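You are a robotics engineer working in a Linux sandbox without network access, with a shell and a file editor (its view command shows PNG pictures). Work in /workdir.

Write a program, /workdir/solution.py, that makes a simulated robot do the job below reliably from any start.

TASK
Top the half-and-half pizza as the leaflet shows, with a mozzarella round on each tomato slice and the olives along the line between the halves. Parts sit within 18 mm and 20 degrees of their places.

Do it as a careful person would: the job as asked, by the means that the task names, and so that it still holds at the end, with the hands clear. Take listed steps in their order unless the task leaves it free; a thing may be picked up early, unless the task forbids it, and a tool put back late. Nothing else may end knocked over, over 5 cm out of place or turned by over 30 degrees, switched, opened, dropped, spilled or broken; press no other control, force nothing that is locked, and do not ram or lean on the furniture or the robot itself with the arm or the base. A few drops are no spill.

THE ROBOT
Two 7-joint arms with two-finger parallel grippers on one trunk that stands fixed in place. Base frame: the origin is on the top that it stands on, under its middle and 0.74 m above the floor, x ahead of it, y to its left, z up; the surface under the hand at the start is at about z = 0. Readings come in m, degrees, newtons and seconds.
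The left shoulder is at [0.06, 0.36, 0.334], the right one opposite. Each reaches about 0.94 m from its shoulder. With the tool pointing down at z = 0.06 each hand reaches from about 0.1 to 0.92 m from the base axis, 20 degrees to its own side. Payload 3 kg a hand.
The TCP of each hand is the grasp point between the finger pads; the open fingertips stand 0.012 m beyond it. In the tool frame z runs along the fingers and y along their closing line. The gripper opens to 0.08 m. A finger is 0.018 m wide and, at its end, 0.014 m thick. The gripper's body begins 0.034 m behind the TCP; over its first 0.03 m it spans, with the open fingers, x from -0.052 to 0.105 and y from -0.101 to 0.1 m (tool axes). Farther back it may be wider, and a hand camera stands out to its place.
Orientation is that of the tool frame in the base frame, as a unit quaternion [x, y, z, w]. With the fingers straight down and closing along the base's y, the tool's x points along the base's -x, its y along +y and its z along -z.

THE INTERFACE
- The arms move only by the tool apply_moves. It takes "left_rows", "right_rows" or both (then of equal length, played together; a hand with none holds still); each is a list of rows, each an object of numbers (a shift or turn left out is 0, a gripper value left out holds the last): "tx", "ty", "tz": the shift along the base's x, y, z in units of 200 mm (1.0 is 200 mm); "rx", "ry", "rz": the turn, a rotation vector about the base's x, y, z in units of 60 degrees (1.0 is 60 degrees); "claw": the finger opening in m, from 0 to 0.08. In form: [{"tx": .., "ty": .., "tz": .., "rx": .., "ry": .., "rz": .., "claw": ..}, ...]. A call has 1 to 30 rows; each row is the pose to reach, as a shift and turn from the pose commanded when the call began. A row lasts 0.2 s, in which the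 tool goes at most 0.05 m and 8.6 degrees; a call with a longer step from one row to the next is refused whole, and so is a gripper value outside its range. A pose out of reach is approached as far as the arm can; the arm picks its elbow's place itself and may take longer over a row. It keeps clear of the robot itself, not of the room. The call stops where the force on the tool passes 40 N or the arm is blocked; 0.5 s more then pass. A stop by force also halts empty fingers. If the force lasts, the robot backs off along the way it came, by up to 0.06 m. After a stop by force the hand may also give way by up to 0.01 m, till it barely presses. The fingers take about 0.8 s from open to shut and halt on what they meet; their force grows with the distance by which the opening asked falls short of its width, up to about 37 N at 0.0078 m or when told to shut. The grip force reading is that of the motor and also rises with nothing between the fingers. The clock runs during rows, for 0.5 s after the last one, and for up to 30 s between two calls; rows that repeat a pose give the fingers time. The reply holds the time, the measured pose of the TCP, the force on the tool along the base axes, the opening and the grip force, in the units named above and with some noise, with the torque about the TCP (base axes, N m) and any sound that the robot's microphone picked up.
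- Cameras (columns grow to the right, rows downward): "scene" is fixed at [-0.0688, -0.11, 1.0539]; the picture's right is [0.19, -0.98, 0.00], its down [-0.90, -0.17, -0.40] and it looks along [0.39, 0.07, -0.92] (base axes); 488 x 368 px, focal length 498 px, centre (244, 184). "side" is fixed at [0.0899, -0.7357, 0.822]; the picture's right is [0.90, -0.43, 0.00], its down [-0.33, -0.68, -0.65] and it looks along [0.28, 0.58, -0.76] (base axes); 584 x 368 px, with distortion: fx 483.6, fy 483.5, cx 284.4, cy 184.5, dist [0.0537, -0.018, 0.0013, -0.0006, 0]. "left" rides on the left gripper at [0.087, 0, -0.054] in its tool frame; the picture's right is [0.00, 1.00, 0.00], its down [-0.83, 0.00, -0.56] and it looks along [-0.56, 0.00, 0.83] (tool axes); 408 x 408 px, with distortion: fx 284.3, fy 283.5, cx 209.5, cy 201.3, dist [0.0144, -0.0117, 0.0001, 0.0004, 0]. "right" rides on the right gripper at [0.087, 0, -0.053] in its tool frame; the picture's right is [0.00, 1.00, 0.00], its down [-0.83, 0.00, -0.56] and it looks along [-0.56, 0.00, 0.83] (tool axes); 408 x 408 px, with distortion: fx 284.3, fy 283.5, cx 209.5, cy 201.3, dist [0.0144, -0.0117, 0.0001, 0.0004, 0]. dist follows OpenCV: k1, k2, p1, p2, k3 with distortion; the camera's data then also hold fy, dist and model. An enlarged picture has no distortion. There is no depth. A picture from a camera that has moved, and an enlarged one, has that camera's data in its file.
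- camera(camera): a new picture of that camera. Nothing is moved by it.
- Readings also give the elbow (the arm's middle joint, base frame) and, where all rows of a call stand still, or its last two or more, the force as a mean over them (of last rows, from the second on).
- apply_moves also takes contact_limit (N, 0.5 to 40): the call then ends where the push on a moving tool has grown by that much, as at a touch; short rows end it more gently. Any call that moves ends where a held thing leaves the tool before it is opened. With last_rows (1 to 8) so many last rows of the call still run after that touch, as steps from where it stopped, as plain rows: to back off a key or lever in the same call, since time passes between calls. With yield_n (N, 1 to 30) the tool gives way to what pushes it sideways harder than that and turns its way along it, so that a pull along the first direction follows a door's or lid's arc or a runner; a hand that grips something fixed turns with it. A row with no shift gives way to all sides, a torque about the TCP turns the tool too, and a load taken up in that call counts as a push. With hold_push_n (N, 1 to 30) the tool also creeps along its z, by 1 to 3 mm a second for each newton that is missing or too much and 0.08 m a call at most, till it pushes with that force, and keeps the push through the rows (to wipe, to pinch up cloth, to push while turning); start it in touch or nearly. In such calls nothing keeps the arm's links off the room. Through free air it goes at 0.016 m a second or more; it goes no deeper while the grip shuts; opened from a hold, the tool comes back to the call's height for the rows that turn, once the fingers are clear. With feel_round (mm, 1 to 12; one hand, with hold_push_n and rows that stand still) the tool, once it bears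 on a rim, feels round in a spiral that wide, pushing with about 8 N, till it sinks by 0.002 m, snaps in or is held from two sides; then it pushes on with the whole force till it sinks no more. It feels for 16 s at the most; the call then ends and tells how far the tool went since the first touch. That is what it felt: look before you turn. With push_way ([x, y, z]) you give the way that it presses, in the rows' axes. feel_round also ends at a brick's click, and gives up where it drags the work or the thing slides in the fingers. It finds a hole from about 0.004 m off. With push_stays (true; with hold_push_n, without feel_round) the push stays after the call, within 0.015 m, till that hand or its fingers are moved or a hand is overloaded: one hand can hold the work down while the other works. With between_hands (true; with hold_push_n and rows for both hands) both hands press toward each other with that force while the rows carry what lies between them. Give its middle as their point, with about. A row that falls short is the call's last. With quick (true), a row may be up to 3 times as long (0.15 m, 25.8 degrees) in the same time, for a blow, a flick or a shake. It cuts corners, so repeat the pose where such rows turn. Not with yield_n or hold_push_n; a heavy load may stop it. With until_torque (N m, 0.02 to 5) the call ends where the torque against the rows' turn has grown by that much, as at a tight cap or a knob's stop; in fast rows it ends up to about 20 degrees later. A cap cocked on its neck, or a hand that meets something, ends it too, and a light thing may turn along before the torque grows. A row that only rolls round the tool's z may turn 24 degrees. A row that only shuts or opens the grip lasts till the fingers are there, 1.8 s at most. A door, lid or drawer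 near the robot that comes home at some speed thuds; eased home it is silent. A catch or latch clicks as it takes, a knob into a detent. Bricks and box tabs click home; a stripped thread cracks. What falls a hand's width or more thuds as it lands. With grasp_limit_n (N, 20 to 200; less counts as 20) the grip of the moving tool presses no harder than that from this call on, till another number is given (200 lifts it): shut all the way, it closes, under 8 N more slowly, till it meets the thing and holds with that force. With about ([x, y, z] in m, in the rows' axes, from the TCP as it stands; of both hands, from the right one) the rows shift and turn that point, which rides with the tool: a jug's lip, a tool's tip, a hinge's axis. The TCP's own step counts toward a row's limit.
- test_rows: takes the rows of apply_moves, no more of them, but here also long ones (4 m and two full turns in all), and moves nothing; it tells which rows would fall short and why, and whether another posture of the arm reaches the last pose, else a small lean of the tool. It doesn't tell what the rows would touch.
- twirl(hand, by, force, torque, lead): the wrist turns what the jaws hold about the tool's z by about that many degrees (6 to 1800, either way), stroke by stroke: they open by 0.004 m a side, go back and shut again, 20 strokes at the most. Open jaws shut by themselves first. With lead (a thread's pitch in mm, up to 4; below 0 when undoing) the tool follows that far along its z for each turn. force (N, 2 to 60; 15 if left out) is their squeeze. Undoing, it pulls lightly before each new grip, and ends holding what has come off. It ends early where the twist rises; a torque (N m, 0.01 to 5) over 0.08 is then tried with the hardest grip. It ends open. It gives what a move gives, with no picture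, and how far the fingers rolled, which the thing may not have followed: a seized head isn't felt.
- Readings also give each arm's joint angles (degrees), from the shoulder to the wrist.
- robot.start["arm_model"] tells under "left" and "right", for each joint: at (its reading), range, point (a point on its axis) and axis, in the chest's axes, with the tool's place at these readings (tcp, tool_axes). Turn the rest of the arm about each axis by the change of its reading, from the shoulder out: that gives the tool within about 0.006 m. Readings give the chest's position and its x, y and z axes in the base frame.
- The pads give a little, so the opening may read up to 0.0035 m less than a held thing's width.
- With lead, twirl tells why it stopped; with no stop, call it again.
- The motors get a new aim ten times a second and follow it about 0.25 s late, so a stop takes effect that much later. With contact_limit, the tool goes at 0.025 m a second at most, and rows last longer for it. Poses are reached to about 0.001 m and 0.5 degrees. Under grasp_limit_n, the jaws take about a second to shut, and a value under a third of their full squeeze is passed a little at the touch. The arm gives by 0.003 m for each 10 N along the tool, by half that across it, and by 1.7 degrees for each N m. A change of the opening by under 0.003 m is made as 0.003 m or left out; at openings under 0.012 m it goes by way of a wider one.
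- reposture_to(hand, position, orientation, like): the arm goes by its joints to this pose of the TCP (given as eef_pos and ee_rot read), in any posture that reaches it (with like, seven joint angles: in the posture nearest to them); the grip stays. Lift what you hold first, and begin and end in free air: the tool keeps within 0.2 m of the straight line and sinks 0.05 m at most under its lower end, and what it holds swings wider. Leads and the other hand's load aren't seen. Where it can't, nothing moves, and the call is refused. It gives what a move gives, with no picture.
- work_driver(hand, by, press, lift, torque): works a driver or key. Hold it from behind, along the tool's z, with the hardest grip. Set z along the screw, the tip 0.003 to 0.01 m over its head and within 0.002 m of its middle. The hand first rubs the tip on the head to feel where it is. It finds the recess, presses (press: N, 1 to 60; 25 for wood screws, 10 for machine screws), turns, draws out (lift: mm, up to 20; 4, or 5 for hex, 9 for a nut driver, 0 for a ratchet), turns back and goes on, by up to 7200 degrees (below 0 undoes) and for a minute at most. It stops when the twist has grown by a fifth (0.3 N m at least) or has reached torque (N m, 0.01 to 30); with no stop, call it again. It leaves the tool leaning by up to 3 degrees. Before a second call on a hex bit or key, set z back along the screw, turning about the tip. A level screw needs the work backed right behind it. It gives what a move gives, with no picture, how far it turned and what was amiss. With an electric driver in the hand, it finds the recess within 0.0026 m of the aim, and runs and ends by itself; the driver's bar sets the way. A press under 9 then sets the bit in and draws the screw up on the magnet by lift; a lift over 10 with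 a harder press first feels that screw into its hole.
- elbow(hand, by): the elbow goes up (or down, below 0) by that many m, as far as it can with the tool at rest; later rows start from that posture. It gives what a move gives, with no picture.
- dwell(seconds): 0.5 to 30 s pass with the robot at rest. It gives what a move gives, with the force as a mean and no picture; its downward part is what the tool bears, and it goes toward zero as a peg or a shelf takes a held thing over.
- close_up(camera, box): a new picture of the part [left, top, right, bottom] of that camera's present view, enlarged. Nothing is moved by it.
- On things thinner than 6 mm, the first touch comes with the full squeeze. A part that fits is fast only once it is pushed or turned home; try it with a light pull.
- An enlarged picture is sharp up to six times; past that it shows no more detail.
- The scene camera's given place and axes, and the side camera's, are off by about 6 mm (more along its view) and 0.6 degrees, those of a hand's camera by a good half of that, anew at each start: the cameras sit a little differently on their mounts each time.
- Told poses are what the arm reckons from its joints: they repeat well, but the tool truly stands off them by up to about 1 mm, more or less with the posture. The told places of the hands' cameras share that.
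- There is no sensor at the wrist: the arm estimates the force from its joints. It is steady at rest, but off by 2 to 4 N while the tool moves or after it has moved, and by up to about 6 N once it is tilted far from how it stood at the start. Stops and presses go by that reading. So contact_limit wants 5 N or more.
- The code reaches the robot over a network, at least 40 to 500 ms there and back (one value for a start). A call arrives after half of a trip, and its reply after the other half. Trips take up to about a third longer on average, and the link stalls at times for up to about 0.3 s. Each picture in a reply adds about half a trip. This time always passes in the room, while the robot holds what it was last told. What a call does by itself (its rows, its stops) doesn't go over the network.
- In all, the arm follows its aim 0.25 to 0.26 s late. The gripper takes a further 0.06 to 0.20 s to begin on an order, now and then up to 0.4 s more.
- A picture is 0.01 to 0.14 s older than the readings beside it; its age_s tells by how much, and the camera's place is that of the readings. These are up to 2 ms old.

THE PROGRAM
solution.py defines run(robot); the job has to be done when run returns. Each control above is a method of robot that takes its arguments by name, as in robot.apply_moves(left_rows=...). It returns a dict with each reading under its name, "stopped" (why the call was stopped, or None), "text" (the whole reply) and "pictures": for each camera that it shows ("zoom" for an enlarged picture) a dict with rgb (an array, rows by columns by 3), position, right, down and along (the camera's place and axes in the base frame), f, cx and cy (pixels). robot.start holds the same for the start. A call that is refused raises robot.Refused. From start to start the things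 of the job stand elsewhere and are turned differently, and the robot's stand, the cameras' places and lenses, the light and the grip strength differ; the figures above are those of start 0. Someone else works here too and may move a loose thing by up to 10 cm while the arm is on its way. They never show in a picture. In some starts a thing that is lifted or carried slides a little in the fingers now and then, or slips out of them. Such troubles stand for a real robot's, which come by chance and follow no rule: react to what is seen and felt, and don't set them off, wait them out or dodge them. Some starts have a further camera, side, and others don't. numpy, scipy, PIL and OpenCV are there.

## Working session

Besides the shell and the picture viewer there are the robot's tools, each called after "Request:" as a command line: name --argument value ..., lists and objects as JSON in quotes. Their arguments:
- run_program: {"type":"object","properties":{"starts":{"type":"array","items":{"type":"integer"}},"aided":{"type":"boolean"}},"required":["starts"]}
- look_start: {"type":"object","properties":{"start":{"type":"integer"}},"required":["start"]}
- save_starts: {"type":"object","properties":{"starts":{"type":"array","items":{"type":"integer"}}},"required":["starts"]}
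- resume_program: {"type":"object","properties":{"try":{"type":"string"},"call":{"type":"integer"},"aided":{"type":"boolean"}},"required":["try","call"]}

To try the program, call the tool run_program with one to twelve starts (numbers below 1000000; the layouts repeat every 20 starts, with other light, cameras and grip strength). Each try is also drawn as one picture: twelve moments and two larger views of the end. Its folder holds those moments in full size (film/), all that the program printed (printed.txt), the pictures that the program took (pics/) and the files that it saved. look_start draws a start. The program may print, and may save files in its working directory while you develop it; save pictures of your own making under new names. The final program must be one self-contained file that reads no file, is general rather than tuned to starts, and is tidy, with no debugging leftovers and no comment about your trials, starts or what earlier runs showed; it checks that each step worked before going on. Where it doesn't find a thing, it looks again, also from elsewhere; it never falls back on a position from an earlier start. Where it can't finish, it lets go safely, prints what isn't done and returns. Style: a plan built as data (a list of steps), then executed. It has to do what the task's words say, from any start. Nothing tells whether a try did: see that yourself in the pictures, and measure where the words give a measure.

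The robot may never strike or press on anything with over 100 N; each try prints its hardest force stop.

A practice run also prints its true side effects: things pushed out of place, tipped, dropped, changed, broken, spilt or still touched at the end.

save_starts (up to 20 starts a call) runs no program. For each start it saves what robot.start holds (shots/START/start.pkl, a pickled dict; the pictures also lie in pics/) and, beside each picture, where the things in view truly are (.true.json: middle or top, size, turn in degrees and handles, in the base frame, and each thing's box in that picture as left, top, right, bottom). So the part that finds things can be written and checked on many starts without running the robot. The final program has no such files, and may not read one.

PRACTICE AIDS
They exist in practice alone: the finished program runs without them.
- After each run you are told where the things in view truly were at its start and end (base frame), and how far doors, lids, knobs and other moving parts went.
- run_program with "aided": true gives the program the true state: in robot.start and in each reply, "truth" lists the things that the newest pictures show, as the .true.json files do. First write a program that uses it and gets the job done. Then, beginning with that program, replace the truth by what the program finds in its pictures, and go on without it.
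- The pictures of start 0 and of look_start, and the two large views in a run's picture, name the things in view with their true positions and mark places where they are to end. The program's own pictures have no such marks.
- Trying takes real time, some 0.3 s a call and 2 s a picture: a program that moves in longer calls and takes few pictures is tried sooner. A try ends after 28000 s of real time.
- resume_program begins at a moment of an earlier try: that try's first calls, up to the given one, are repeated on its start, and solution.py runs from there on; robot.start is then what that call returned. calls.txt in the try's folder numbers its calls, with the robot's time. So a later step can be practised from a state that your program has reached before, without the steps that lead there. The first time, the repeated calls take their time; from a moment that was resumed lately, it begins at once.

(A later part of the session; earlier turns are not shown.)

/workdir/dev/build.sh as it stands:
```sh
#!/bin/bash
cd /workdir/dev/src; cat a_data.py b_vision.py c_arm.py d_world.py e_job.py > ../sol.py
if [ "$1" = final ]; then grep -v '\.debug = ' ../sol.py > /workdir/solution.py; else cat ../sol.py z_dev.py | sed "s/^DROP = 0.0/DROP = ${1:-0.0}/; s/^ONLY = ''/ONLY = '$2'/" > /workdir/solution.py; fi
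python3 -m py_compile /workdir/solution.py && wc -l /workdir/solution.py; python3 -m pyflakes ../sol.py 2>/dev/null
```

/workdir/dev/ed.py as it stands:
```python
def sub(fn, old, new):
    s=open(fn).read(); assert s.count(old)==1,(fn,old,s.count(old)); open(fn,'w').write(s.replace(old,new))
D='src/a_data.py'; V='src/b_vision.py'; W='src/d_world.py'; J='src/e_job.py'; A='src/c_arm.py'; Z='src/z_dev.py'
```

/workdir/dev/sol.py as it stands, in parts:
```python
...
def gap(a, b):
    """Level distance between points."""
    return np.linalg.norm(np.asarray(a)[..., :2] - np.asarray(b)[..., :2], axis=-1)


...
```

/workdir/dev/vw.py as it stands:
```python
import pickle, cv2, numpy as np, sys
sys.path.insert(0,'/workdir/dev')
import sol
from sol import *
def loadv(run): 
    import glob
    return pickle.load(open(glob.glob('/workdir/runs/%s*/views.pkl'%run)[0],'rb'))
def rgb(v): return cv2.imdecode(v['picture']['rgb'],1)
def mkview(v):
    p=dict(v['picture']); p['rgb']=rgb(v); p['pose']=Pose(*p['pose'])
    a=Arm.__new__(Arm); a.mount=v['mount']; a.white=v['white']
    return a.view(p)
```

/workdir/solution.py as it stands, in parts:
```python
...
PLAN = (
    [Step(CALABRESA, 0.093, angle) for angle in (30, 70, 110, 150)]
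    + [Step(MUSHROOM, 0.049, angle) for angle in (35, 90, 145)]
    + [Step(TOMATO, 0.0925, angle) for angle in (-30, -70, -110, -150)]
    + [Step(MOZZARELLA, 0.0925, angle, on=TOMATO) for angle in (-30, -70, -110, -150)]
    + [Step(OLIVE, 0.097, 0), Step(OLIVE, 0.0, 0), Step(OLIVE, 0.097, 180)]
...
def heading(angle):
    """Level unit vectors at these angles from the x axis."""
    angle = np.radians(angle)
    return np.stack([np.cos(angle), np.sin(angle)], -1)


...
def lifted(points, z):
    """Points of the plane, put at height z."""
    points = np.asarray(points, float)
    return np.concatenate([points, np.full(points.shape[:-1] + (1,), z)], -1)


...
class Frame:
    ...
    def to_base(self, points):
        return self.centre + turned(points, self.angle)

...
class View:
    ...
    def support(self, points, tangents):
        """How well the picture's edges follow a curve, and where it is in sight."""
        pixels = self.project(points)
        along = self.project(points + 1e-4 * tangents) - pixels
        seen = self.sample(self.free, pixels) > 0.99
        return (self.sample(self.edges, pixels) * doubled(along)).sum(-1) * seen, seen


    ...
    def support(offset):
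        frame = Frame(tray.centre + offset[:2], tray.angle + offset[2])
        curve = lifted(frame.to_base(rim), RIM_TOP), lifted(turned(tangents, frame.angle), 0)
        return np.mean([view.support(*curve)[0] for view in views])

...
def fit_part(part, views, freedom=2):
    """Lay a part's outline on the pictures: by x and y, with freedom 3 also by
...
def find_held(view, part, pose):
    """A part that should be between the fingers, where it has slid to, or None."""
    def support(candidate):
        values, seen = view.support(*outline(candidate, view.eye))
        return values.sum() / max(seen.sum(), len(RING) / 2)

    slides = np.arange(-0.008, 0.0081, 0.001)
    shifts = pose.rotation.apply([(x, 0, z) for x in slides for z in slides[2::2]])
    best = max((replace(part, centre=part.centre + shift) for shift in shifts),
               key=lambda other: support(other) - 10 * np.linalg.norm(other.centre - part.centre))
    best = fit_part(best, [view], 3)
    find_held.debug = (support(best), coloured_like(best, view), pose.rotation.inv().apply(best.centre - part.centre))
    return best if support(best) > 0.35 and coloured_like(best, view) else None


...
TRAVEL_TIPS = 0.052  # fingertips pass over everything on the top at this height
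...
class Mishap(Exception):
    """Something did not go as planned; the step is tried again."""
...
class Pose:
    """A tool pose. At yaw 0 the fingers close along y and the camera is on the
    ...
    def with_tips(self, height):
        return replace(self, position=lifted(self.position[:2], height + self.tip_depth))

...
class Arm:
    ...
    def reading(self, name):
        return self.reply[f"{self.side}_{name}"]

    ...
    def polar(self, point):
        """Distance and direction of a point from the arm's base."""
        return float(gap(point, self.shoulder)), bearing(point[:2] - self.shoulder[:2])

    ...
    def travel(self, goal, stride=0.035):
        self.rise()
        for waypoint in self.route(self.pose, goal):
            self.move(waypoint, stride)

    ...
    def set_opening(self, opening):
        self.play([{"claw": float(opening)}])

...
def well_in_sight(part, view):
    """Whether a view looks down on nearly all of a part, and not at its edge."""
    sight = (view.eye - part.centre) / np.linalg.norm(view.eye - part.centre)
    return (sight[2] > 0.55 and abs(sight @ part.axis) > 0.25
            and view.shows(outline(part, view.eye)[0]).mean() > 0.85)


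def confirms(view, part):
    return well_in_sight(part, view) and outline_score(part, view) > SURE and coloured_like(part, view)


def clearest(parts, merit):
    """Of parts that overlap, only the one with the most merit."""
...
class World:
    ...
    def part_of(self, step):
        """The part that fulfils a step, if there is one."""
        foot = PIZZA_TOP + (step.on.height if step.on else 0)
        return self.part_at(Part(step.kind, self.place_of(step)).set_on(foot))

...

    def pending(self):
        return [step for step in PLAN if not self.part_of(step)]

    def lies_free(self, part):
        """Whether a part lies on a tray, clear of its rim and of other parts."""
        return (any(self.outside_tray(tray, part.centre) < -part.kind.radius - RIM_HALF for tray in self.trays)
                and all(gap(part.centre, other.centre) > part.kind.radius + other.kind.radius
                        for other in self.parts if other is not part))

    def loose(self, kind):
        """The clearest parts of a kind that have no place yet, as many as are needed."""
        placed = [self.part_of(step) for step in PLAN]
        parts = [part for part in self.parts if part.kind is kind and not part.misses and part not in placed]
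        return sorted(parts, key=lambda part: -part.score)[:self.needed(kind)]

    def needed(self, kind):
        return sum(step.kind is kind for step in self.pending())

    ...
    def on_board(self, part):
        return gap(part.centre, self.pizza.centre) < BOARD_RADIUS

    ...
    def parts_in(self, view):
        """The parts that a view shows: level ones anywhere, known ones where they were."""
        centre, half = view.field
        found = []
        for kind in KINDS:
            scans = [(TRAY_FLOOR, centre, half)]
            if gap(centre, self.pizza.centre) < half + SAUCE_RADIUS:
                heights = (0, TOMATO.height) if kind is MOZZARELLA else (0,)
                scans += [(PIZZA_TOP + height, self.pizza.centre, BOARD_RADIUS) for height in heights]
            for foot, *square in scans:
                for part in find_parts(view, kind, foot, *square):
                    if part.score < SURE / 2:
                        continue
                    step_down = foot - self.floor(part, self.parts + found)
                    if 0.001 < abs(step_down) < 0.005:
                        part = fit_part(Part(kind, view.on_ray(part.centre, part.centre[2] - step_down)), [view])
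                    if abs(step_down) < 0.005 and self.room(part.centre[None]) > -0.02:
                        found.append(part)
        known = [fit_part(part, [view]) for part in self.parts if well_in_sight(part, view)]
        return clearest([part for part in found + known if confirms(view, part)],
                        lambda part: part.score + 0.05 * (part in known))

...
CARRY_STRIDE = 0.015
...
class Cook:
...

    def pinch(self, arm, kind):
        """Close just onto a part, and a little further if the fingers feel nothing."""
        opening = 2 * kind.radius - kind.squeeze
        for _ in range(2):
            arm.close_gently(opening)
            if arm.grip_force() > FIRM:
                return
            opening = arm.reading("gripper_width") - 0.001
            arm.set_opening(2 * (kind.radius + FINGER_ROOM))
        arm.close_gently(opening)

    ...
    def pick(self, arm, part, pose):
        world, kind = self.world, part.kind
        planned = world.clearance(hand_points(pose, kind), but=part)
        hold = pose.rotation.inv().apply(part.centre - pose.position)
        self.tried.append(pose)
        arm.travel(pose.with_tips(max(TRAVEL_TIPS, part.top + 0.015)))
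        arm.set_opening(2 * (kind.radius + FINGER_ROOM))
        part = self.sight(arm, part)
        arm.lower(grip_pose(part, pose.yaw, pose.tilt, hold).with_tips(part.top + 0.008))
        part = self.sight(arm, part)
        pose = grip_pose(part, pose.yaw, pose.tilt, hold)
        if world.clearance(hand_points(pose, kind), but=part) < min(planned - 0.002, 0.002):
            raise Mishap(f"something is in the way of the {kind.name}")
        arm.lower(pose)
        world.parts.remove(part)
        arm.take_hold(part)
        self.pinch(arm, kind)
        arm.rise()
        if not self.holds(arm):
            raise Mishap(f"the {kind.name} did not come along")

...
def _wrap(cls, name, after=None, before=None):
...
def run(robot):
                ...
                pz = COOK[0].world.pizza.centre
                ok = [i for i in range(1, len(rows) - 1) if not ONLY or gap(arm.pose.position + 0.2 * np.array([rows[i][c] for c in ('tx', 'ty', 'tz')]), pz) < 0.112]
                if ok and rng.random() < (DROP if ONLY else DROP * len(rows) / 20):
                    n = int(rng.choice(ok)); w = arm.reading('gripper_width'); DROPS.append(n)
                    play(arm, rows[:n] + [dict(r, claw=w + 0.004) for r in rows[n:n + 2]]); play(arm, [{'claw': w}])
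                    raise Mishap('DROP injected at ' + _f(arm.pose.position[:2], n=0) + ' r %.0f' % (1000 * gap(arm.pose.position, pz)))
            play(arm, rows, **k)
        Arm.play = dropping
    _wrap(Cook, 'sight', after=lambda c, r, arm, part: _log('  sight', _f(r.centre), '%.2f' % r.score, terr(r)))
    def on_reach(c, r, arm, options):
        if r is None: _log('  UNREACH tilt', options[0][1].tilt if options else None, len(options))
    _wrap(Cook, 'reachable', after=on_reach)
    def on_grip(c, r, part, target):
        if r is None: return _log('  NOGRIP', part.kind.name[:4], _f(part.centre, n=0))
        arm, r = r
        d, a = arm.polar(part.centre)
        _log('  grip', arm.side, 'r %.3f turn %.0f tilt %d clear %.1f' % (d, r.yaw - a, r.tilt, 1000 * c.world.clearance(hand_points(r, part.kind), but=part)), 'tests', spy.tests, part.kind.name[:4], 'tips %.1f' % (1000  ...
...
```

```bash
cd /workdir/runs; awk '/call 413/,/call 510/' 024_start41/log.txt | cut -c1-150 | head -32; echo ...; awk '/call 681/,/END/' 024_start41/log.txt | cut -c1-190; echo =======; awk '/call 498|True 498/,/END/' 024_start49/log.txt | cut -c1-150 | head -70
```

```text
  MISHAP call 413 DROP injected at [410 -37] r 92
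  force 0.03 width 29.2 z 64.1
  held False 0.17 False [0.9 -1.6 1.2]
  STRAY [('[422 -63 36]', 10, 0.72, 'err[-0.8 0.2 0.1] tilt 7')] true []
  LOOKAT mozz [410 -37] True 433
STEP mozzarella round at 92 mm, -70 degrees call 433 t 621
  grip right r 0.468 turn 40 tilt 0 clear 6.4 tests 53 mozz tips 2.6
  sight [422.9 -62.5 36.1] 0.59 err[-0.1 0.5 0.1] tilt 7
  sight [423.0 -62.8 36.1] 0.56 err[0.0 0.2 0.1] tilt 7
  STOP call 441 stopped in row 9 (right hand): the force on the tool changed by as much as was asked; the commanded pose now lies on the row's line, a
  MISHAP call 441 stopped in row 9 (right hand): the force on the tool changed by as much as was asked; the commanded 
STEP mozzarella round at 92 mm, -70 degrees call 441 t 642
  grip right r 0.469 turn 20 tilt 0 clear 13.0 tests 55 mozz tips 2.6
  sight [422.8 -63.2 36.1] 0.48 err[-0.2 0.8 0.1] tilt 7
  sight [422.8 -62.8 36.1] 0.43 err[-0.2 1.2 0.1] tilt 7
  force 1.05 width 29.4 z 42.0
  force 1.05 width 29.4 z 63.6
  held True 0.60 True [-3.0 0.1 3.5]
  laid turn 0 [('[-1.7 -0.9 0.0]', 0.73, 'err[-0.4 -0.1 0.0] tilt 0')]
STEP mozzarella round at 92 mm, -110 degrees call 464 t 669
  grip right r 0.327 turn 0 tilt 0 clear 17.0 tests 58 mozz tips 1.5
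  sight [382.9 -307.0 10.0] 0.82 err[-1.1 0.0 0.0] tilt 0
  sight [382.4 -306.9 10.0] 0.78 err[-1.6 0.1 0.0] tilt 0
  force 0.62 width 29.7 z 17.5
  force 0.95 width 29.7 z 63.5
  held True 0.48 True [-3.4 0.0 1.5]
  laid turn 0 [('[0.3 0.3 0.0]', 0.56, 'err[-1.1 -0.4 0.0] tilt 0')]
STEP mozzarella round at 92 mm, -150 degrees call 490 t 704
  grip right r 0.266 turn 0 tilt 15 clear 19.2 tests 61 mozz tips 1.5
  sight [321.9 -311.3 10.0] 0.83 err[-1.1 0.7 0.0] tilt 0
  sight [321.7 -311.1 10.0] 0.81 err[-1.3 0.9 0.0] tilt 0
  force 1.40 width 29.0 z 19.7
...
  MISHAP call 681 DROP injected at [291 -50] r 72
  force 0.10 width 19.1 z 66.8
  held False 0.16 False [0.4 -0.3 -4.5]
  STRAY [('[285 -23 32]', 0, 0.71, 'err[-0.4 0.5 1.0] tilt 121')] true []
  LOOKAT oliv [291 -50] True 701
STEP olive at 97 mm, 180 degrees call 701 t 1026
  grip right r 0.405 turn -45 tilt 0 clear 3.7 tests 92 oliv tips 4.0
  sight [283.7 -22.8 32.0] 0.45 err[-1.3 0.2 1.0] tilt 121
  sight [284.4 -22.8 32.0] 0.35 err[-0.6 0.2 1.0] tilt 121
  force 4.55 width 20.7 z 38.0
  force 4.80 width 20.7 z 64.0
  held True 0.76 True [-7.3 -0.9 6.7]
  STOP call 721 stopped in row 10 (right hand): the force on the tool changed by as much as was asked; the commanded pose now lies on the row's line, as far along as 
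  MISHAP call 721 stopped in row 10 (right hand): the force on the tool changed by as much as was asked; the commanded
  laid turn 90 [('[-1.0 1.1 0.0]', 0.4, 'err[-1.2 1.8 1.0] tilt 121')]
pizza [329.2 11.2] -0.6 placed - - [1 -1]0.70 [2 -1]0.70 [1 -1]0.71 [1 0]0.70 [1 -0]0.69 [2 2]0.80 [0 0]0.80 [1 1]0.76 [0 0]0.64 - [-1 -1]0.80 [1 1]0.81 [1 4]0.74 - [1 0]0.57 [0 -1]0.39 loos
  LOOKAT cala [410 57] True 733
  LOOKAT mozz [409 -36] True 739
  LOOKAT oliv [426 10] True 742
STEP mozzarella round at 92 mm, -30 degrees call 742 t 1094
  grip right r 0.203 turn 0 tilt 30 clear 20.8 tests 99 mozz tips 1.5
  sight [259.1 -315.6 10.0] 0.82 err[-0.9 0.4 0.0] tilt 0
  sight [258.9 -315.7 10.0] 0.79 err[-1.1 0.3 0.0] tilt 0
  force 1.10 width 29.2 z 20.4
  force 0.90 width 29.2 z 66.6
  held True 0.68 True [0.5 -0.3 -0.8]
  laid turn 0 [('[0.7 0.6 0.0]', 0.75, 'err[-0.5 0.5 0.0] tilt 0')]
pizza [328.8 11.3] -0.8 placed [2 -1]0.70 - [0 -1]0.70 [3 -2]0.69 [1 -1]0.72 [1 0]0.70 [1 -1]0.69 [2 2]0.67 [1 0]0.80 [1 0]0.77 [0 -0]0.66 [2 2]0.74 [-0 -1]0.80 [2 1]0.81 [1 3]0.74 - [1 0]0.
  LOOKAT cala [362 98] True 776
FINAL pizza [328.8 11.3] -0.8 placed [1 -1]0.76 [-0 -3]0.75 [-0 -2]0.54 [3 -2]0.67 [1 -1]0.72 [1 -1]0.69 [2 -2]0.61 [2 2]0.67 [1 0]0.80 [1 0]0.77 [0 -0]0.66 [2 2]0.74 [-0 -1]0.80 [2 1]0.81 [
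END calls 778 cpu 169
=======
  LOOKAT mozz [302 -132] True 498
STEP mozzarella round at 92 mm, -150 degrees call 498 t 687
  grip right r 0.327 turn -65 tilt 15 clear 7.2 tests 62 mozz tips 1.5
  sight [317.6 -157.8 36.2] 0.66 err[0.6 -0.8 -0.8] tilt 0
  sight [317.4 -157.6 36.2] 0.65 err[0.4 -0.6 -0.8] tilt 0
  force 1.40 width 29.2 z 43.7
  force 1.80 width 29.2 z 65.8
  MISHAP call 516 DROP injected at [311 -146] r 90
  force 0.05 width 29.2 z 65.9
  held True 0.45 True [5.5 -2.0 8.9]
  STOP call 525 stopped in row 8 (right hand): the force on the tool changed by as much as was asked; the commanded pose now lies on the row's line, a
  MISHAP call 525 stopped in row 8 (right hand): the force on the tool changed by as much as was asked; the commanded 
  STRAY [('[308 -145 36]', 6, 0.76, 'err[0.8 -1.2 -0.7] tilt 0')] true []
  LOOKAT mozz [318 -158] True 540
STEP mozzarella round at 92 mm, -150 degrees call 540 t 765
  grip right r 0.328 turn -95 tilt 25 clear 6.2 tests 69 mozz tips 1.5
  sight [307.6 -144.9 37.0] 0.64 err[0.6 -0.9 0.0] tilt 0
  sight [307.4 -145.1 37.0] 0.65 err[0.4 -1.1 0.0] tilt 0
  force 1.10 width 29.5 z 47.1
  force 0.90 width 29.5 z 66.3
  held True 0.69 True [0.6 -0.8 0.4]
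  laid turn -20 [('[-0.1 -1.2 0.0]', 0.81, 'err[0.6 -1.5 0.0] tilt 0')]
STEP olive at 97 mm, 0 degrees call 562 t 817
  grip right r 0.349 turn -30 tilt 0 clear 6.4 tests 72 oliv tips 4.0
  sight [409.4 -346.2 14.0] 0.63 err?
  sight [409.5 -346.3 14.0] 0.66 err?
  force 1.55 width 18.9 z 19.7
  force 1.45 width 18.9 z 64.3
  held True 0.63 True [-3.2 -1.4 3.2]
  laid turn 20 [('[0.3 -1.5 0.0]', 0.65, 'err?')]
STEP olive at 0 mm, 0 degrees call 585 t 848
  grip right r 0.293 turn -20 tilt 15 clear 6.0 tests 75 oliv tips 1.9
  sight [353.2 -369.3 14.0] 0.67 err?
  sight [353.2 -369.3 14.0] 0.60 err?
  force 1.60 width 19.3 z 20.1
  force 1.55 width 19.3 z 65.9
  MISHAP call 606 DROP injected at [380 -87] r 1
  force 0.05 width 19.3 z 65.4
  held True 0.59 True [-16.3 -1.9 -2.0]
  STRAY [] true []
  LOOKAT oliv [354 -370] False 640
  STRAY [] true []
  LOOKAT oliv [354 -370] False 658
STEP olive at 0 mm, 0 degrees call 658 t 955
  grip right r 0.235 turn -10 tilt 25 clear 6.5 tests 86 oliv tips 1.5
  sight [294.1 -391.0 14.0] 0.75 err[0.1 -1.0 0.0] tilt 0
  sight [294.2 -390.8 14.0] 0.69 err[0.2 -0.8 0.0] tilt 0
  force 0.80 width 19.6 z 20.3
  force 1.00 width 19.6 z 66.5
  held True 0.64 True [2.8 -0.0 -0.3]
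  laid turn 75 [('[2.0 -1.4 0.0]', 0.43, 'err[1.7 -0.9 0.0] tilt 0'), ('[6.3 -20.4 0.0]', 0.3, 'err[6.0 -19.9 0.0] tilt 0')]
STEP olive at 97 mm, 180 degrees call 684 t 1000
  grip right r 0.411 turn 60 tilt 0 clear 6.1 tests 89 oliv tips 4.0
  sight [385.7 -108.7 32.0] 0.41 err[5.7 -19.7 0.0] tilt 0
  sight [385.7 -108.9 32.0] 0.34 err[5.7 -19.9 0.0] tilt 0
  force 0.30 width 18.7 z 37.7
  force 1.40 width 18.2 z 37.6
  force 1.55 width 18.2 z 63.7
  MISHAP call 711 DROP injected at [346 -96] r 34
  force 0.03 width 18.2 z 63.8
  held True 0.43 True [-5.2 1.0 8.3]
  STRAY [('[349 -97 32]', 0, 0.58, 'err?')] true []
  LOOKAT oliv [386 -109] True 735
STEP olive at 97 mm, 180 degrees call 735 t 1065
  grip right r 0.391 turn 20 tilt 0 clear 3.0 tests 96 oliv tips 4.0
  sight [349.4 -97.5 32.0] 0.51 err?
  sight [349.6 -96.9 32.0] 0.50 err?
  force 0.57 width 19.4 z 38.5
  force 0.75 width 19.4 z 63.5
  held True 0.74 True [-2.5 -0.0 2.6]
```

```bash
cd /workdir/dev; cat > t2.py <<'EOF'
from vw import *
V=loadv('024_start41')
print([t for t in V[5]['truth'] if 'olive' in t['name']] or [t for v in V for t in v['truth'] if 'olive' in t['name']][0])
ims=[]
for v in V:
    if 400<v['call']<442:
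        print(v['call'],v['tag'],[(n[:4],(c*1000).round().tolist(),m) for n,c,m in v['parts'] if gap(c,[0.41,-0.04])<0.04])
        if v['tag']=='visit': ims.append(rgb(v)[...,::-1])
for v in V:
    if 705<v['call']<722: ims.append(rgb(v)[...,::-1])
ims=ims[:8]+[ims[0]*0]*(8-len(ims[:8]))
cv2.imwrite('m.png',np.vstack([np.hstack(ims[:4]),np.hstack(ims[4:8])]))
EOF
python3 t2.py
```

```text
[{'name': 'black olive', 'centre': [0.286, -0.26, 0.014], 'size': [0.02, 0.02, 0.02], 'yaw': -127.0, 'tilt': 0, 'foot_top_z': [0.004, 0.024]}]
402 sight [('toma', [410.0, -37.0, 26.0], 0)]
420 holds [('toma', [410.0, -37.0, 26.0], 0)]
424 visit [('toma', [410.0, -37.0, 26.0], 0)]
427 visit [('toma', [410.0, -37.0, 26.0], 1)]
430 visit [('toma', [410.0, -38.0, 26.0], 0)]
433 visit [('toma', [410.0, -37.0, 26.0], 0), ('mozz', [426.0, -66.0, 28.0], 0)]
438 sight [('mozz', [422.0, -63.0, 36.0], 0)]
440 sight [('mozz', [423.0, -62.0, 36.0], 0)]
```

View /workdir/dev/m.png

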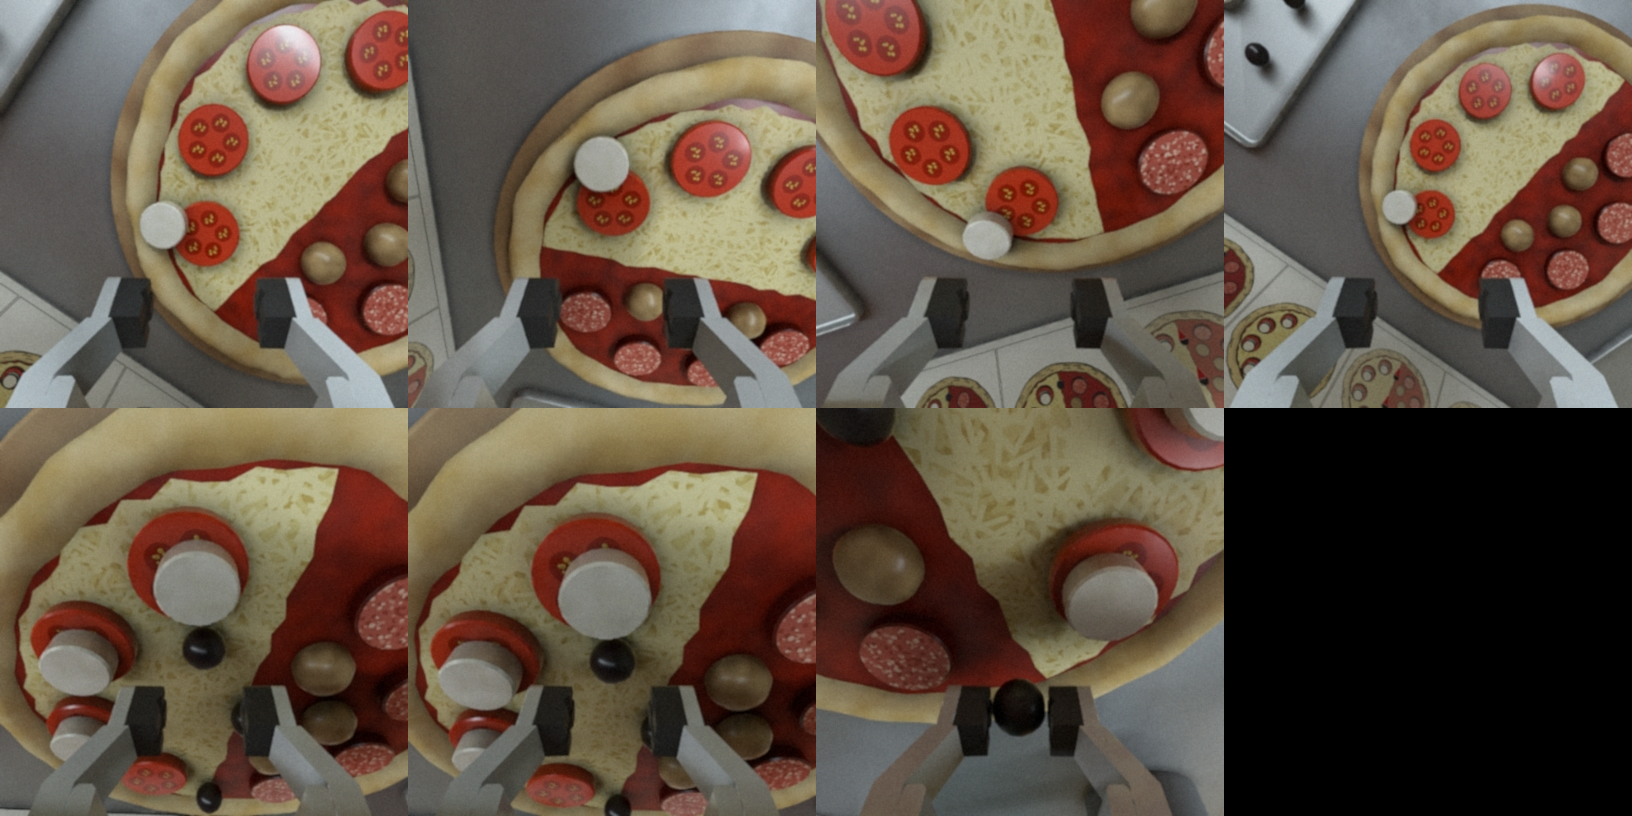

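```bash
cd /workdir/dev; python3 - <<'EOF'
from ed import *
sub(W,'''        known = [fit_part(part, [view]) for part in self.parts if well_in_sight(part, view)]
        return clearest([part for part in found + known if confirms(view, part)],
                        lambda part: part.score + 0.05 * (part in known))''','''        placed = self.placed()
        trust = {fit_part(part, [view]): 0.3 if part in placed else 0.05
                 for part in self.parts if well_in_sight(part, view)}
        return clearest([part for part in found + list(trust) if confirms(view, part)],
                        lambda part: part.score + trust.get(part, 0))''')
sub(W,'''        placed = [self.part_of(step) for step in PLAN]
''','''        placed = self.placed()
''')
sub(W,'''    def pending(self):''','''    def placed(self):
        return list(filter(None, map(self.part_of, PLAN)))

    def pending(self):''')
sub(W,'''    def lies_free(self, part):''','''    def at_home(self, part):
        return any(gap(part.centre, home) < 0.004 for home in self.homes)

    def lies_free(self, part):''')
sub(J,'''    def pinch(self, arm, kind):
        """Close just onto a part, and a little further if the fingers feel nothing."""
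        opening = 2 * kind.radius - kind.squeeze
        for _ in range(2):
''','''    def pinch(self, arm, part):
        """Close just onto a part, and further, a millimetre at a time, till the fingers
        feel it. One that has been moved may lie askew, and is then wider."""
        kind, leeway = part.kind, 0 if self.world.at_home(part) else 2
        opening = 2 * kind.radius - kind.squeeze + 0.001 * leeway
        for _ in range(2 + leeway):
''')
sub(J,'self.pinch(arm, kind)','self.pinch(arm, part)')
sub(V,'''    best = max((replace(part, centre=part.centre + shift) for shift in shifts),
               key=lambda other: support(other) - 10 * np.linalg.norm(other.centre - part.centre))
    best = fit_part(best, [view], 3)
''','''    best = max((replace(part, centre=part.centre + shift) for shift in shifts),
               key=lambda other: support(other) - 10 * np.linalg.norm(other.centre - part.centre))
    best = fit_part(best, [view], 3)
    near = np.linalg.norm(best.centre - part.centre) < 0.01
''')
sub(V,'return best if support(best) > 0.35 and','return best if near and support(best) > 0.35 and')
sub(Z,"    _wrap(Cook, 'sight',","""    if WEDGE:
        todo = list(WEDGE[int(round(abs(robot.start['left_eef_pos'][1]) * 1e4)) % len(WEDGE)]); lay0 = Cook.lay
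        def lay(c, arm, target):
            if todo and todo[0][0] == target.kind.name[:4] and c.world.needed(target.kind) <= todo[0][1] and c.world.on_board(target):
                _, _, r, a = todo.pop(0); p = c.world.pizza.to_base(r * heading(a)); q = arm.pose
                arm.travel(Pose(lifted(p, 0), arm.polar(p)[1], q.tilt).with_tips(TRAVEL_TIPS), CARRY_STRIDE)
                w = arm.reading('gripper_width'); arm.set_opening(w + 0.004); arm.set_opening(w)
                raise Mishap('DROP wedge %s %s' % (r, a))
            lay0(c, arm, target)
        Cook.lay = lay
    _wrap(Cook, 'sight',""")
s=open(Z).read().replace("ONLY = ''\n","ONLY = ''\nWEDGE = None\n"); open(Z,'w').write(s)
EOF
./build.sh; sed -i "s/^WEDGE = None/WEDGE = [[('mush',1,0.108,50),('mozz',1,0.106,-90),('oliv',3,0.106,-50),('oliv',1,0.070,62)]]/" ../solution.py
```

```text
1466 /workdir/solution.py
```

Request:
run_program --starts '[43,48]' --aided true

```text
start 43: the program ran to its end; ended at 1782 s after 1183 calls; force stops 0; side effects: none; picture: runs/025_start43/film.png
truly, at the start (base frame, m): calabresa slice middle [0.255, 0.565, 0.009], turned -173.0 degrees; calabresa slice middle [0.32, 0.563, 0.009], turned -112.0 degrees; calabresa slice middle [0.379, 0.561, 0.009], turned -97.0 degrees; calabresa slice middle [0.444, 0.56, 0.009], turned -126.0 degrees; mushroom cap middle [0.275, 0.466, 0.012], turned -162.0 degrees; mushroom cap middle [0.347, 0.462, 0.012], turned 11.0 degrees; mushroom cap middle [0.414, 0.459, 0.012], turned 29.0 degrees; tomato slice middle [0.191, -0.182, 0.009], turned 149.0 degrees; tomato slice middle [0.25, -0.164, 0.009], turned -145.0 degrees; tomato slice middle [0.307, -0.149, 0.009], turned -68.0 degrees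; tomato slice middle [0.369, -0.135, 0.009], turned -94.0 degrees; mozzarella round middle [0.175, -0.123, 0.01], turned -53.0 degrees; mozzarella round middle [0.236, -0.108, 0.01], turned -135.0 degrees; mozzarella round middle [0.295, -0.092, 0.01], turned 87.0 degrees; mozzarella round middle [0.356, -0.076, 0.01], turned 16.0 degrees; black olive middle [0.191, -0.063, 0.014], turned -117.0 degrees
truly, at the end (base frame, m): calabresa slice middle [0.299, 0.258, 0.026], turned 148.0 degrees; calabresa slice middle [0.349, 0.298, 0.026], turned 162.0 degrees; calabresa slice middle [0.413, 0.3, 0.026], turned 152.0 degrees; calabresa slice middle [0.462, 0.257, 0.026], turned -139.0 degrees; mushroom cap middle [0.34, 0.239, 0.029], turned -102.0 degrees; mushroom cap middle [0.379, 0.259, 0.029], turned -91.0 degrees; mushroom cap middle [0.421, 0.239, 0.029], turned 0.0 degrees; tomato slice middle [0.293, 0.17, 0.026], turned 99.0 degrees; tomato slice middle [0.346, 0.123, 0.026], turned -136.0 degrees; tomato slice middle [0.41, 0.122, 0.026], turned -14.0 degrees; tomato slice middle [0.463, 0.156, 0.026], turned -148.0 degrees; mozzarella round middle [0.299, 0.166, 0.037], turned 9.0 degrees; mozzarella round middle [0.462, 0.157, 0.037], turned 173.0 degrees; mozzarella round middle [0.41, 0.123, 0.037], turned 93.0 degrees; mozzarella round middle [0.346, 0.124, 0.037], turned 13.0 degrees; black olive middle [0.283, 0.211, 0.032], turned -66.0 degrees
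Moving a mushroom cap: DROP wedge 0.108 50
Moving a mozzarella round: DROP wedge 0.106 -90
Moving a olive: DROP wedge 0.106 -50
Moving a olive: DROP wedge 0.07 62

start 48: the program ran to its end; ended at 3286 s after 1519 calls; force stops 0; side effects: none; picture: runs/025_start48/film.png
truly, at the start (base frame, m): calabresa slice middle [0.229, 0.267, 0.009], turned -156.0 degrees; calabresa slice middle [0.292, 0.284, 0.009], turned -95.0 degrees; calabresa slice middle [0.35, 0.298, 0.009], turned -80.0 degrees; calabresa slice middle [0.412, 0.317, 0.009], turned -109.0 degrees; mushroom cap middle [0.277, 0.178, 0.012], turned -145.0 degrees; mushroom cap middle [0.348, 0.195, 0.012], turned 28.0 degrees; mushroom cap middle [0.412, 0.212, 0.012], turned 45.0 degrees; tomato slice middle [0.322, -0.47, 0.009], turned 144.0 degrees; tomato slice middle [0.382, -0.458, 0.009], turned -150.0 degrees; tomato slice middle [0.44, -0.448, 0.009], turned -73.0 degrees; tomato slice middle [0.503, -0.439, 0.009], turned -100.0 degrees; mozzarella round middle [0.311, -0.409, 0.01], turned -59.0 degrees; mozzarella round middle [0.373, -0.4, 0.01], turned -140.0 degrees; mozzarella round middle [0.434, -0.39, 0.01], turned 82.0 degrees; mozzarella round middle [0.495, -0.38, 0.01], turned 11.0 degrees; black olive middle [0.333, -0.351, 0.014], turned -122.0 degrees
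truly, at the end (base frame, m): calabresa slice middle [0.3, -0.044, 0.026], turned 154.0 degrees; calabresa slice middle [0.35, -0.003, 0.026], turned -129.0 degrees; calabresa slice middle [0.411, -0.002, 0.026], turned 41.0 degrees; calabresa slice middle [0.462, -0.045, 0.026], turned -88.0 degrees; mushroom cap middle [0.34, -0.062, 0.029], turned -52.0 degrees; mushroom cap middle [0.38, -0.042, 0.029], turned -24.0 degrees; mushroom cap middle [0.42, -0.063, 0.029], turned 55.0 degrees; tomato slice middle [0.298, -0.134, 0.033], turned -139.0 degrees; tomato slice middle [0.349, -0.176, 0.026], turned -50.0 degrees; tomato slice middle [0.411, -0.176, 0.026], turned 57.0 degrees; tomato slice middle [0.461, -0.136, 0.026], turned -75.0 degrees; mozzarella round middle [0.349, -0.173, 0.037], turned 80.0 degrees; mozzarella round middle [0.317, -0.157, 0.032], turned -77.0 degrees; mozzarella round middle [0.411, -0.175, 0.037], turned 114.0 degrees; mozzarella round middle [0.462, -0.133, 0.037], turned 44.0 degrees; black olive middle [0.281, -0.088, 0.032], turned -16.0 degrees
Moving a mushroom cap: DROP wedge 0.108 50
Moving a mozzarella round: DROP wedge 0.106 -90
Moving a olive: DROP wedge 0.106 -50
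Moving a olive: stopped in row 8 (right hand): the force on the tool changed by as much as was asked; the commanded pose now lies on the row's line, as far along as the tool got
Moving a olive: DROP wedge 0.07 62
Moving a tomato slice: the tomato slice is not where it was
Moving a mozzarella round: the mozzarella round is not where it was
Moving a mozzarella round: the mozzarella round is not where it was
Moving a mozzarella round: the mozzarella round is not where it was
Moving a mozzarella round: the mozzarella round is not where it was
Moving a mozzarella round: the mozzarella round is not where it was
Moving a mozzarella round: the mozzarella round is not where it was
Moving a mozzarella round: the mozzarella round is not where it was
Moving a mozzarella round: the mozzarella round is not where it was
Moving a mozzarella round: the mozzarella round is not where it was
Moving a mozzarella round: the mozzarella round is not where it was
Moving a mozzarella round: the mozzarella round is not where it was
Moving a mozzarella round: the mozzarella round is not where it was
Moving a mozzarella round: the mozzarella round is not where it was
Moving a mozzarella round: the mozzarella round is not where it was
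Moving a mozzarella round: the mozzarella round is not where it was
Moving a mozzarella round: the mozzarella round is not where it was
Not done: mozzarella round at 92 mm, -150 degrees
```

```bash
cd /workdir/dev; python3 summ.py 025 | grep -v 'held True' | cut -c1-170
```

```text
== 025_start43 END calls 1183 cpu 320
   mush 145 MISHAP call 245 DROP wedge 0.108 50
   mush 145 STRAY [] true [('[447 293 29]', 0)]
   mush 145 LOOKAT mush [276 467] False 278
   mush 145 STRAY [] true [('[447 293 29]', 0)]
   mush 145 LOOKAT mush [276 467] False 296
   mush 145 SEARCH 296
   mush 145 STRAY [] true [('[447 293 29]', 0)]
   mush 145 LOOKAT mush [279 541] False 316
   mush 145 STRAY [] true [('[447 293 29]', 0)]
   mush 145 LOOKAT mush [439 541] False 329
   mush 145 STRAY [] true [('[447 293 29]', 0)]
   mush 145 LOOKAT mush [279 -119] False 342
   mush 145 STRAY [] true [('[447 293 29]', 0)]
   mush 145 LOOKAT mush [439 -119] False 354
   mush 145 STRAY [] true [('[447 293 29]', 0)]
   mush 145 LOOKAT mush [279 281] False 374
   mush 145 STRAY [('[447 294 30]', 0, 0.73, 'err[-0.4 0.6 1.0] tilt 0')] true []
   mush 145 LOOKAT mush [439 281] True 387
   mush 145 NOGRIP mush [447 294 30]
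   mush 145 PARK cala [410 298 26] [255 565 8]
   toma -150 STOP call 591 stopped in row 1 (right hand): the held thing left the tool; the commanded pose is now the measured one
   toma -150 STOP call 600 stopped in row 1 (right hand): the held thing left the tool; the commanded pose is now the measured one
   mozz -150 MISHAP call 701 DROP wedge 0.106 -90
   mozz -150 held False 0.04 False [2.3 -0.1 2.1]
   mozz -150 STRAY [('[377 103 33]', 18, 0.77, 'err[0.1 1.1 0.7] tilt 19')] true []
   mozz -150 LOOKAT mozz [377 105] True 721
   oliv 0 MISHAP call 779 DROP wedge 0.106 -50
   oliv 0 held False 0.46 False [6.7 0.5 -3.9]
   oliv 0 STRAY [('[446 129 32]', 0, 0.68, 'err?')] true []
   oliv 0 LOOKAT oliv [446 129] True 799
   oliv 0 STOP call 845 stopped in row 8 (right hand): the force on the tool changed by as much as was asked; the commanded pose now lies on the row's line, as 
   oliv 0 MISHAP call 845 stopped in row 8 (right hand): the force on the tool changed by as much as was asked; the commanded
   oliv 0 STRAY [('[494 227 32]', 0, 0.62, 'err?')] true []
   oliv 0 LOOKAT oliv [476 210] True 860
   oliv 0 PARK mozz [474 192 28] [369 -135 10]
   oliv 0 held False 0.78 True [-9.8 0.3 7.4]
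   oliv 0 ELBOW [0.2172, 0.363, 0.6199] [0.0901, -0.331, 0.658]
   oliv 180 MISHAP call 970 DROP wedge 0.07 62
   oliv 180 held False 0.24 False [-0.9 -2.1 2.8]
   oliv 180 STRAY [('[412 271 32]', 0, 0.69, 'err[-1.0 0.4 0.0] tilt 0')] true []
   oliv 180 LOOKAT oliv [412 272] True 991
   oliv 180 LOOKAT cala [461 257] True 1045
   oliv 180 LOOKAT cala [413 299] True 1048
   oliv 180 STRAY [] true [('[315 139 32]', 21)]
   oliv 180 LOOKAT mozz [460 164] False 1061
   oliv 180 STRAY [('[316 140 33]', 21, 0.76, 'err[0.9 1.0 0.6] tilt 21')] true []
   oliv 180 LOOKAT mozz [347 125] True 1073
   mozz -110 LOOKAT cala [461 257] True 1182
   final n 18 maxoff 8 minscore 0.44  cala0 mush0 toma0 mozz0 oliv0 all 18
   held>=0.04 force 0.03..2.50 sight>=0.34 err<=2.3 tilt<=30 clear>=-0.4 
== 025_start48 END calls 1519 cpu 817
   mush 145 MISHAP call 268 DROP wedge 0.108 50
   mush 145 held False 0.79 True [-4.1 -1.1 24.9]
   mush 145 STRAY [('[448 -8 30]', 0, 0.8, 'err[0.2 -0.4 1.0] tilt 0')] true []
   mush 145 LOOKAT mush [449 -8] True 288
   mush 145 NOGRIP mush [448 -8 30]
   mush 145 PARK cala [412 -4 26] [411 316 8]
   mush 145 held False 0.77 False [-5.1 -0.3 2.5]
   toma -150 STOP call 499 stopped in row 1 (right hand): the held thing left the tool; the commanded pose is now the measured one
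   mozz -150 MISHAP call 607 DROP wedge 0.106 -90
   mozz -150 held False 0.47 True [1.1 -2.4 13.9]
   mozz -150 STRAY [('[378 -197 32]', 17, 0.72, 'err[-1.1 0.4 0.3] tilt 18')] true []
   mozz -150 LOOKAT mozz [379 -197] True 627
   oliv 0 MISHAP call 685 DROP wedge 0.106 -50
   oliv 0 held False 0.23 False [-7.8 1.3 -4.8]
   oliv 0 STRAY [('[446 -171 32]', 0, 0.64, 'err?')] true []
   oliv 0 LOOKAT oliv [447 -172] True 705
   oliv 0 STOP call 713 stopped in row 8 (right hand): the force on the tool changed by as much as was asked; the commanded pose now lies on the row's line, as 
   oliv 0 MISHAP call 713 stopped in row 8 (right hand): the force on the tool changed by as much as was asked; the commanded
   oliv 180 MISHAP call 801 DROP wedge 0.07 62
   oliv 180 held False 0.29 False [-2.7 0.7 -1.2]
   oliv 180 STRAY [('[412 -30 32]', 0, 0.73, 'err[-0.5 0.0 0.0] tilt 0')] true []
   oliv 180 LOOKAT oliv [413 -29] True 824
   oliv 180 LOOKAT oliv [283 -89] True 867
   oliv 180 LOOKAT cala [412 -2] True 879
   oliv 180 STRAY [('[316 -156 32]', 18, 0.71, 'err[-0.7 1.1 0.3] tilt 19')] true []
   oliv 180 LOOKAT mozz [347 -176] True 894
   toma -150 PARK mozz [295 -132 37] [321 -469 10]
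   toma -150 LOOKAT toma [299 -135] True 1021
   mozz -110 SEARCH 1046
   mozz -110 STRAY [] true [('[317 -157 32]', 19)]
   mozz -110 LOOKAT mozz [279 241] False 1068
   mozz -110 STRAY [] true [('[317 -157 32]', 19)]
   mozz -110 LOOKAT mozz [439 241] False 1081
   mozz -110 STRAY [] true [('[317 -157 32]', 19)]
   mozz -110 LOOKAT mozz [279 -419] False 1101
   mozz -110 STRAY [] true [('[317 -157 32]', 19)]
   mozz -110 LOOKAT mozz [439 -419] False 1114
   mozz -110 STRAY [] true [('[317 -157 32]', 19)]
   mozz -110 LOOKAT mozz [279 -19] False 1129
   mozz -110 STRAY [] true [('[317 -157 32]', 19)]
   mozz -110 LOOKAT mozz [439 -19] False 1141
   mozz -110 STRAY [('[316 -157 34]', 39, 0.43, 'err[-1.3 -0.1 2.4] tilt 19')] true []
   mozz -110 LOOKAT mozz [279 -159] True 1163
   mozz -150 NOGRIP mozz [316 -157 34]
   mozz -150 PARK toma [298 -132 26] [321 -469 8]
   mozz -150 MISHAP call 1172 the tomato slice is not where it was
   mozz -150 LOOKAT cala [412 -2] True 1181
   mozz -150 STRAY [('[316 -157 32]', 13, 0.31, 'err[-0.8 0.3 0.3] tilt 19')] true []
   mozz -150 LOOKAT mozz [299 -135] True 1196
   mozz -150 MISHAP call 1201 the mozzarella round is not where it was
   mozz -150 STRAY [('[317 -156 31]', 17, 0.45, 'err[-0.3 0.5 -1.0] tilt 19')] true []
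   mozz -150 LOOKAT mozz [316 -157] True 1213
   mozz -150 MISHAP call 1218 the mozzarella round is not where it was
   mozz -150 STRAY [('[317 -156 31]', 21, 0.38, 'err[-0.1 0.5 -0.8] tilt 19')] true []
   mozz -150 LOOKAT mozz [317 -156] True 1230
   mozz -150 MISHAP call 1235 the mozzarella round is not where it was
   mozz -150 STRAY [('[317 -157 31]', 18, 0.38, 'err[-0.2 0.4 -1.5] tilt 19')] true []
   mozz -150 LOOKAT mozz [317 -156] True 1247
   mozz -150 MISHAP call 1252 the mozzarella round is not where it was
   mozz -150 STRAY [('[316 -157 33]', 24, 0.36, 'err[-0.8 -0.0 1.2] tilt 19')] true []
   mozz -150 LOOKAT mozz [317 -157] True 1264
   mozz -150 MISHAP call 1269 the mozzarella round is not where it was
   mozz -150 STRAY [('[317 -157 31]', 18, 0.41, 'err[-0.1 0.3 -1.1] tilt 19')] true []
   mozz -150 LOOKAT mozz [316 -157] True 1281
   mozz -150 MISHAP call 1286 the mozzarella round is not where it was
   mozz -150 STRAY [('[317 -157 31]', 19, 0.43, 'err[-0.1 0.4 -0.7] tilt 19')] true []
   mozz -150 LOOKAT mozz [317 -157] True 1298
   mozz -150 MISHAP call 1303 the mozzarella round is not where it was
   mozz -150 STRAY [('[316 -157 33]', 25, 0.4, 'err[-0.8 -0.0 0.8] tilt 19')] true []
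   mozz -150 LOOKAT mozz [317 -157] True 1315
   mozz -150 MISHAP call 1320 the mozzarella round is not where it was
   mozz -150 STRAY [('[317 -157 31]', 20, 0.45, 'err[-0.0 0.3 -1.3] tilt 19')] true []
   mozz -150 LOOKAT mozz [316 -157] True 1332
   mozz -150 LOOKAT cala [411 -2] True 1341
   mozz -150 STRAY [('[316 -157 35]', 33, 0.34, 'err[-1.0 0.1 2.6] tilt 19')] true []
   mozz -150 LOOKAT mozz [298 -135] True 1356
   mozz -150 MISHAP call 1361 the mozzarella round is not where it was
   mozz -150 STRAY [('[316 -157 34]', 37, 0.39, 'err[-0.6 0.1 1.7] tilt 19')] true []
   mozz -150 LOOKAT mozz [316 -157] True 1373
   mozz -150 MISHAP call 1378 the mozzarella round is not where it was
   mozz -150 STRAY [('[317 -157 32]', 21, 0.31, 'err[-0.0 -0.0 0.1] tilt 19')] true []
   mozz -150 LOOKAT mozz [316 -157] True 1390
   mozz -150 MISHAP call 1395 the mozzarella round is not where it was
   mozz -150 STRAY [('[317 -157 31]', 21, 0.38, 'err[-0.0 0.4 -1.2] tilt 19')] true []
   mozz -150 LOOKAT mozz [317 -157] True 1407
   mozz -150 MISHAP call 1412 the mozzarella round is not where it was
   mozz -150 STRAY [('[319 -157 28]', 22, 0.35, 'err[2.2 -0.2 -4.1] tilt 19')] true []
   mozz -150 LOOKAT mozz [317 -157] True 1424
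   mozz -150 MISHAP call 1429 the mozzarella round is not where it was
   mozz -150 STRAY [('[317 -157 32]', 19, 0.38, 'err[0.0 0.1 -0.4] tilt 19')] true []
   mozz -150 LOOKAT mozz [319 -157] True 1441
   mozz -150 MISHAP call 1446 the mozzarella round is not where it was
   mozz -150 STRAY [('[317 -157 33]', 21, 0.3, 'err[-0.4 0.2 0.8] tilt 19')] true []
   mozz -150 LOOKAT mozz [317 -157] True 1458
   mozz -150 ELBOW [0.0551, 0.3919, 0.6592] [0.103, -0.3799, 0.6572]
   mozz -150 MISHAP call 1464 the mozzarella round is not where it was
   mozz -150 STRAY [('[316 -157 35]', 38, 0.36, 'err[-0.7 0.2 2.7] tilt 19')] true []
   mozz -150 LOOKAT mozz [317 -157] True 1476
   mozz -150 MISHAP call 1481 the mozzarella round is not where it was
   mozz -150 STRAY [('[316 -157 33]', 25, 0.38, 'err[-0.7 0.0 1.2] tilt 19')] true []
   mozz -150 LOOKAT mozz [316 -157] True 1493
   mozz -150 LOOKAT cala [412 -1] True 1502
   mozz -150 STRAY [('[317 -157 32]', 45, 0.38, 'err[-0.3 0.3 0.4] tilt 19')] true []
   mozz -150 LOOKAT mozz [299 -134] True 1517
   final n 17 maxoff 4 minscore 0.54  cala0 mush0 toma0 mozz1 oliv0 all 18
   held>=0.23 force 0.00..2.50 sight>=0.32 err<=2.4 tilt<=40 clear>=-1.4 
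```

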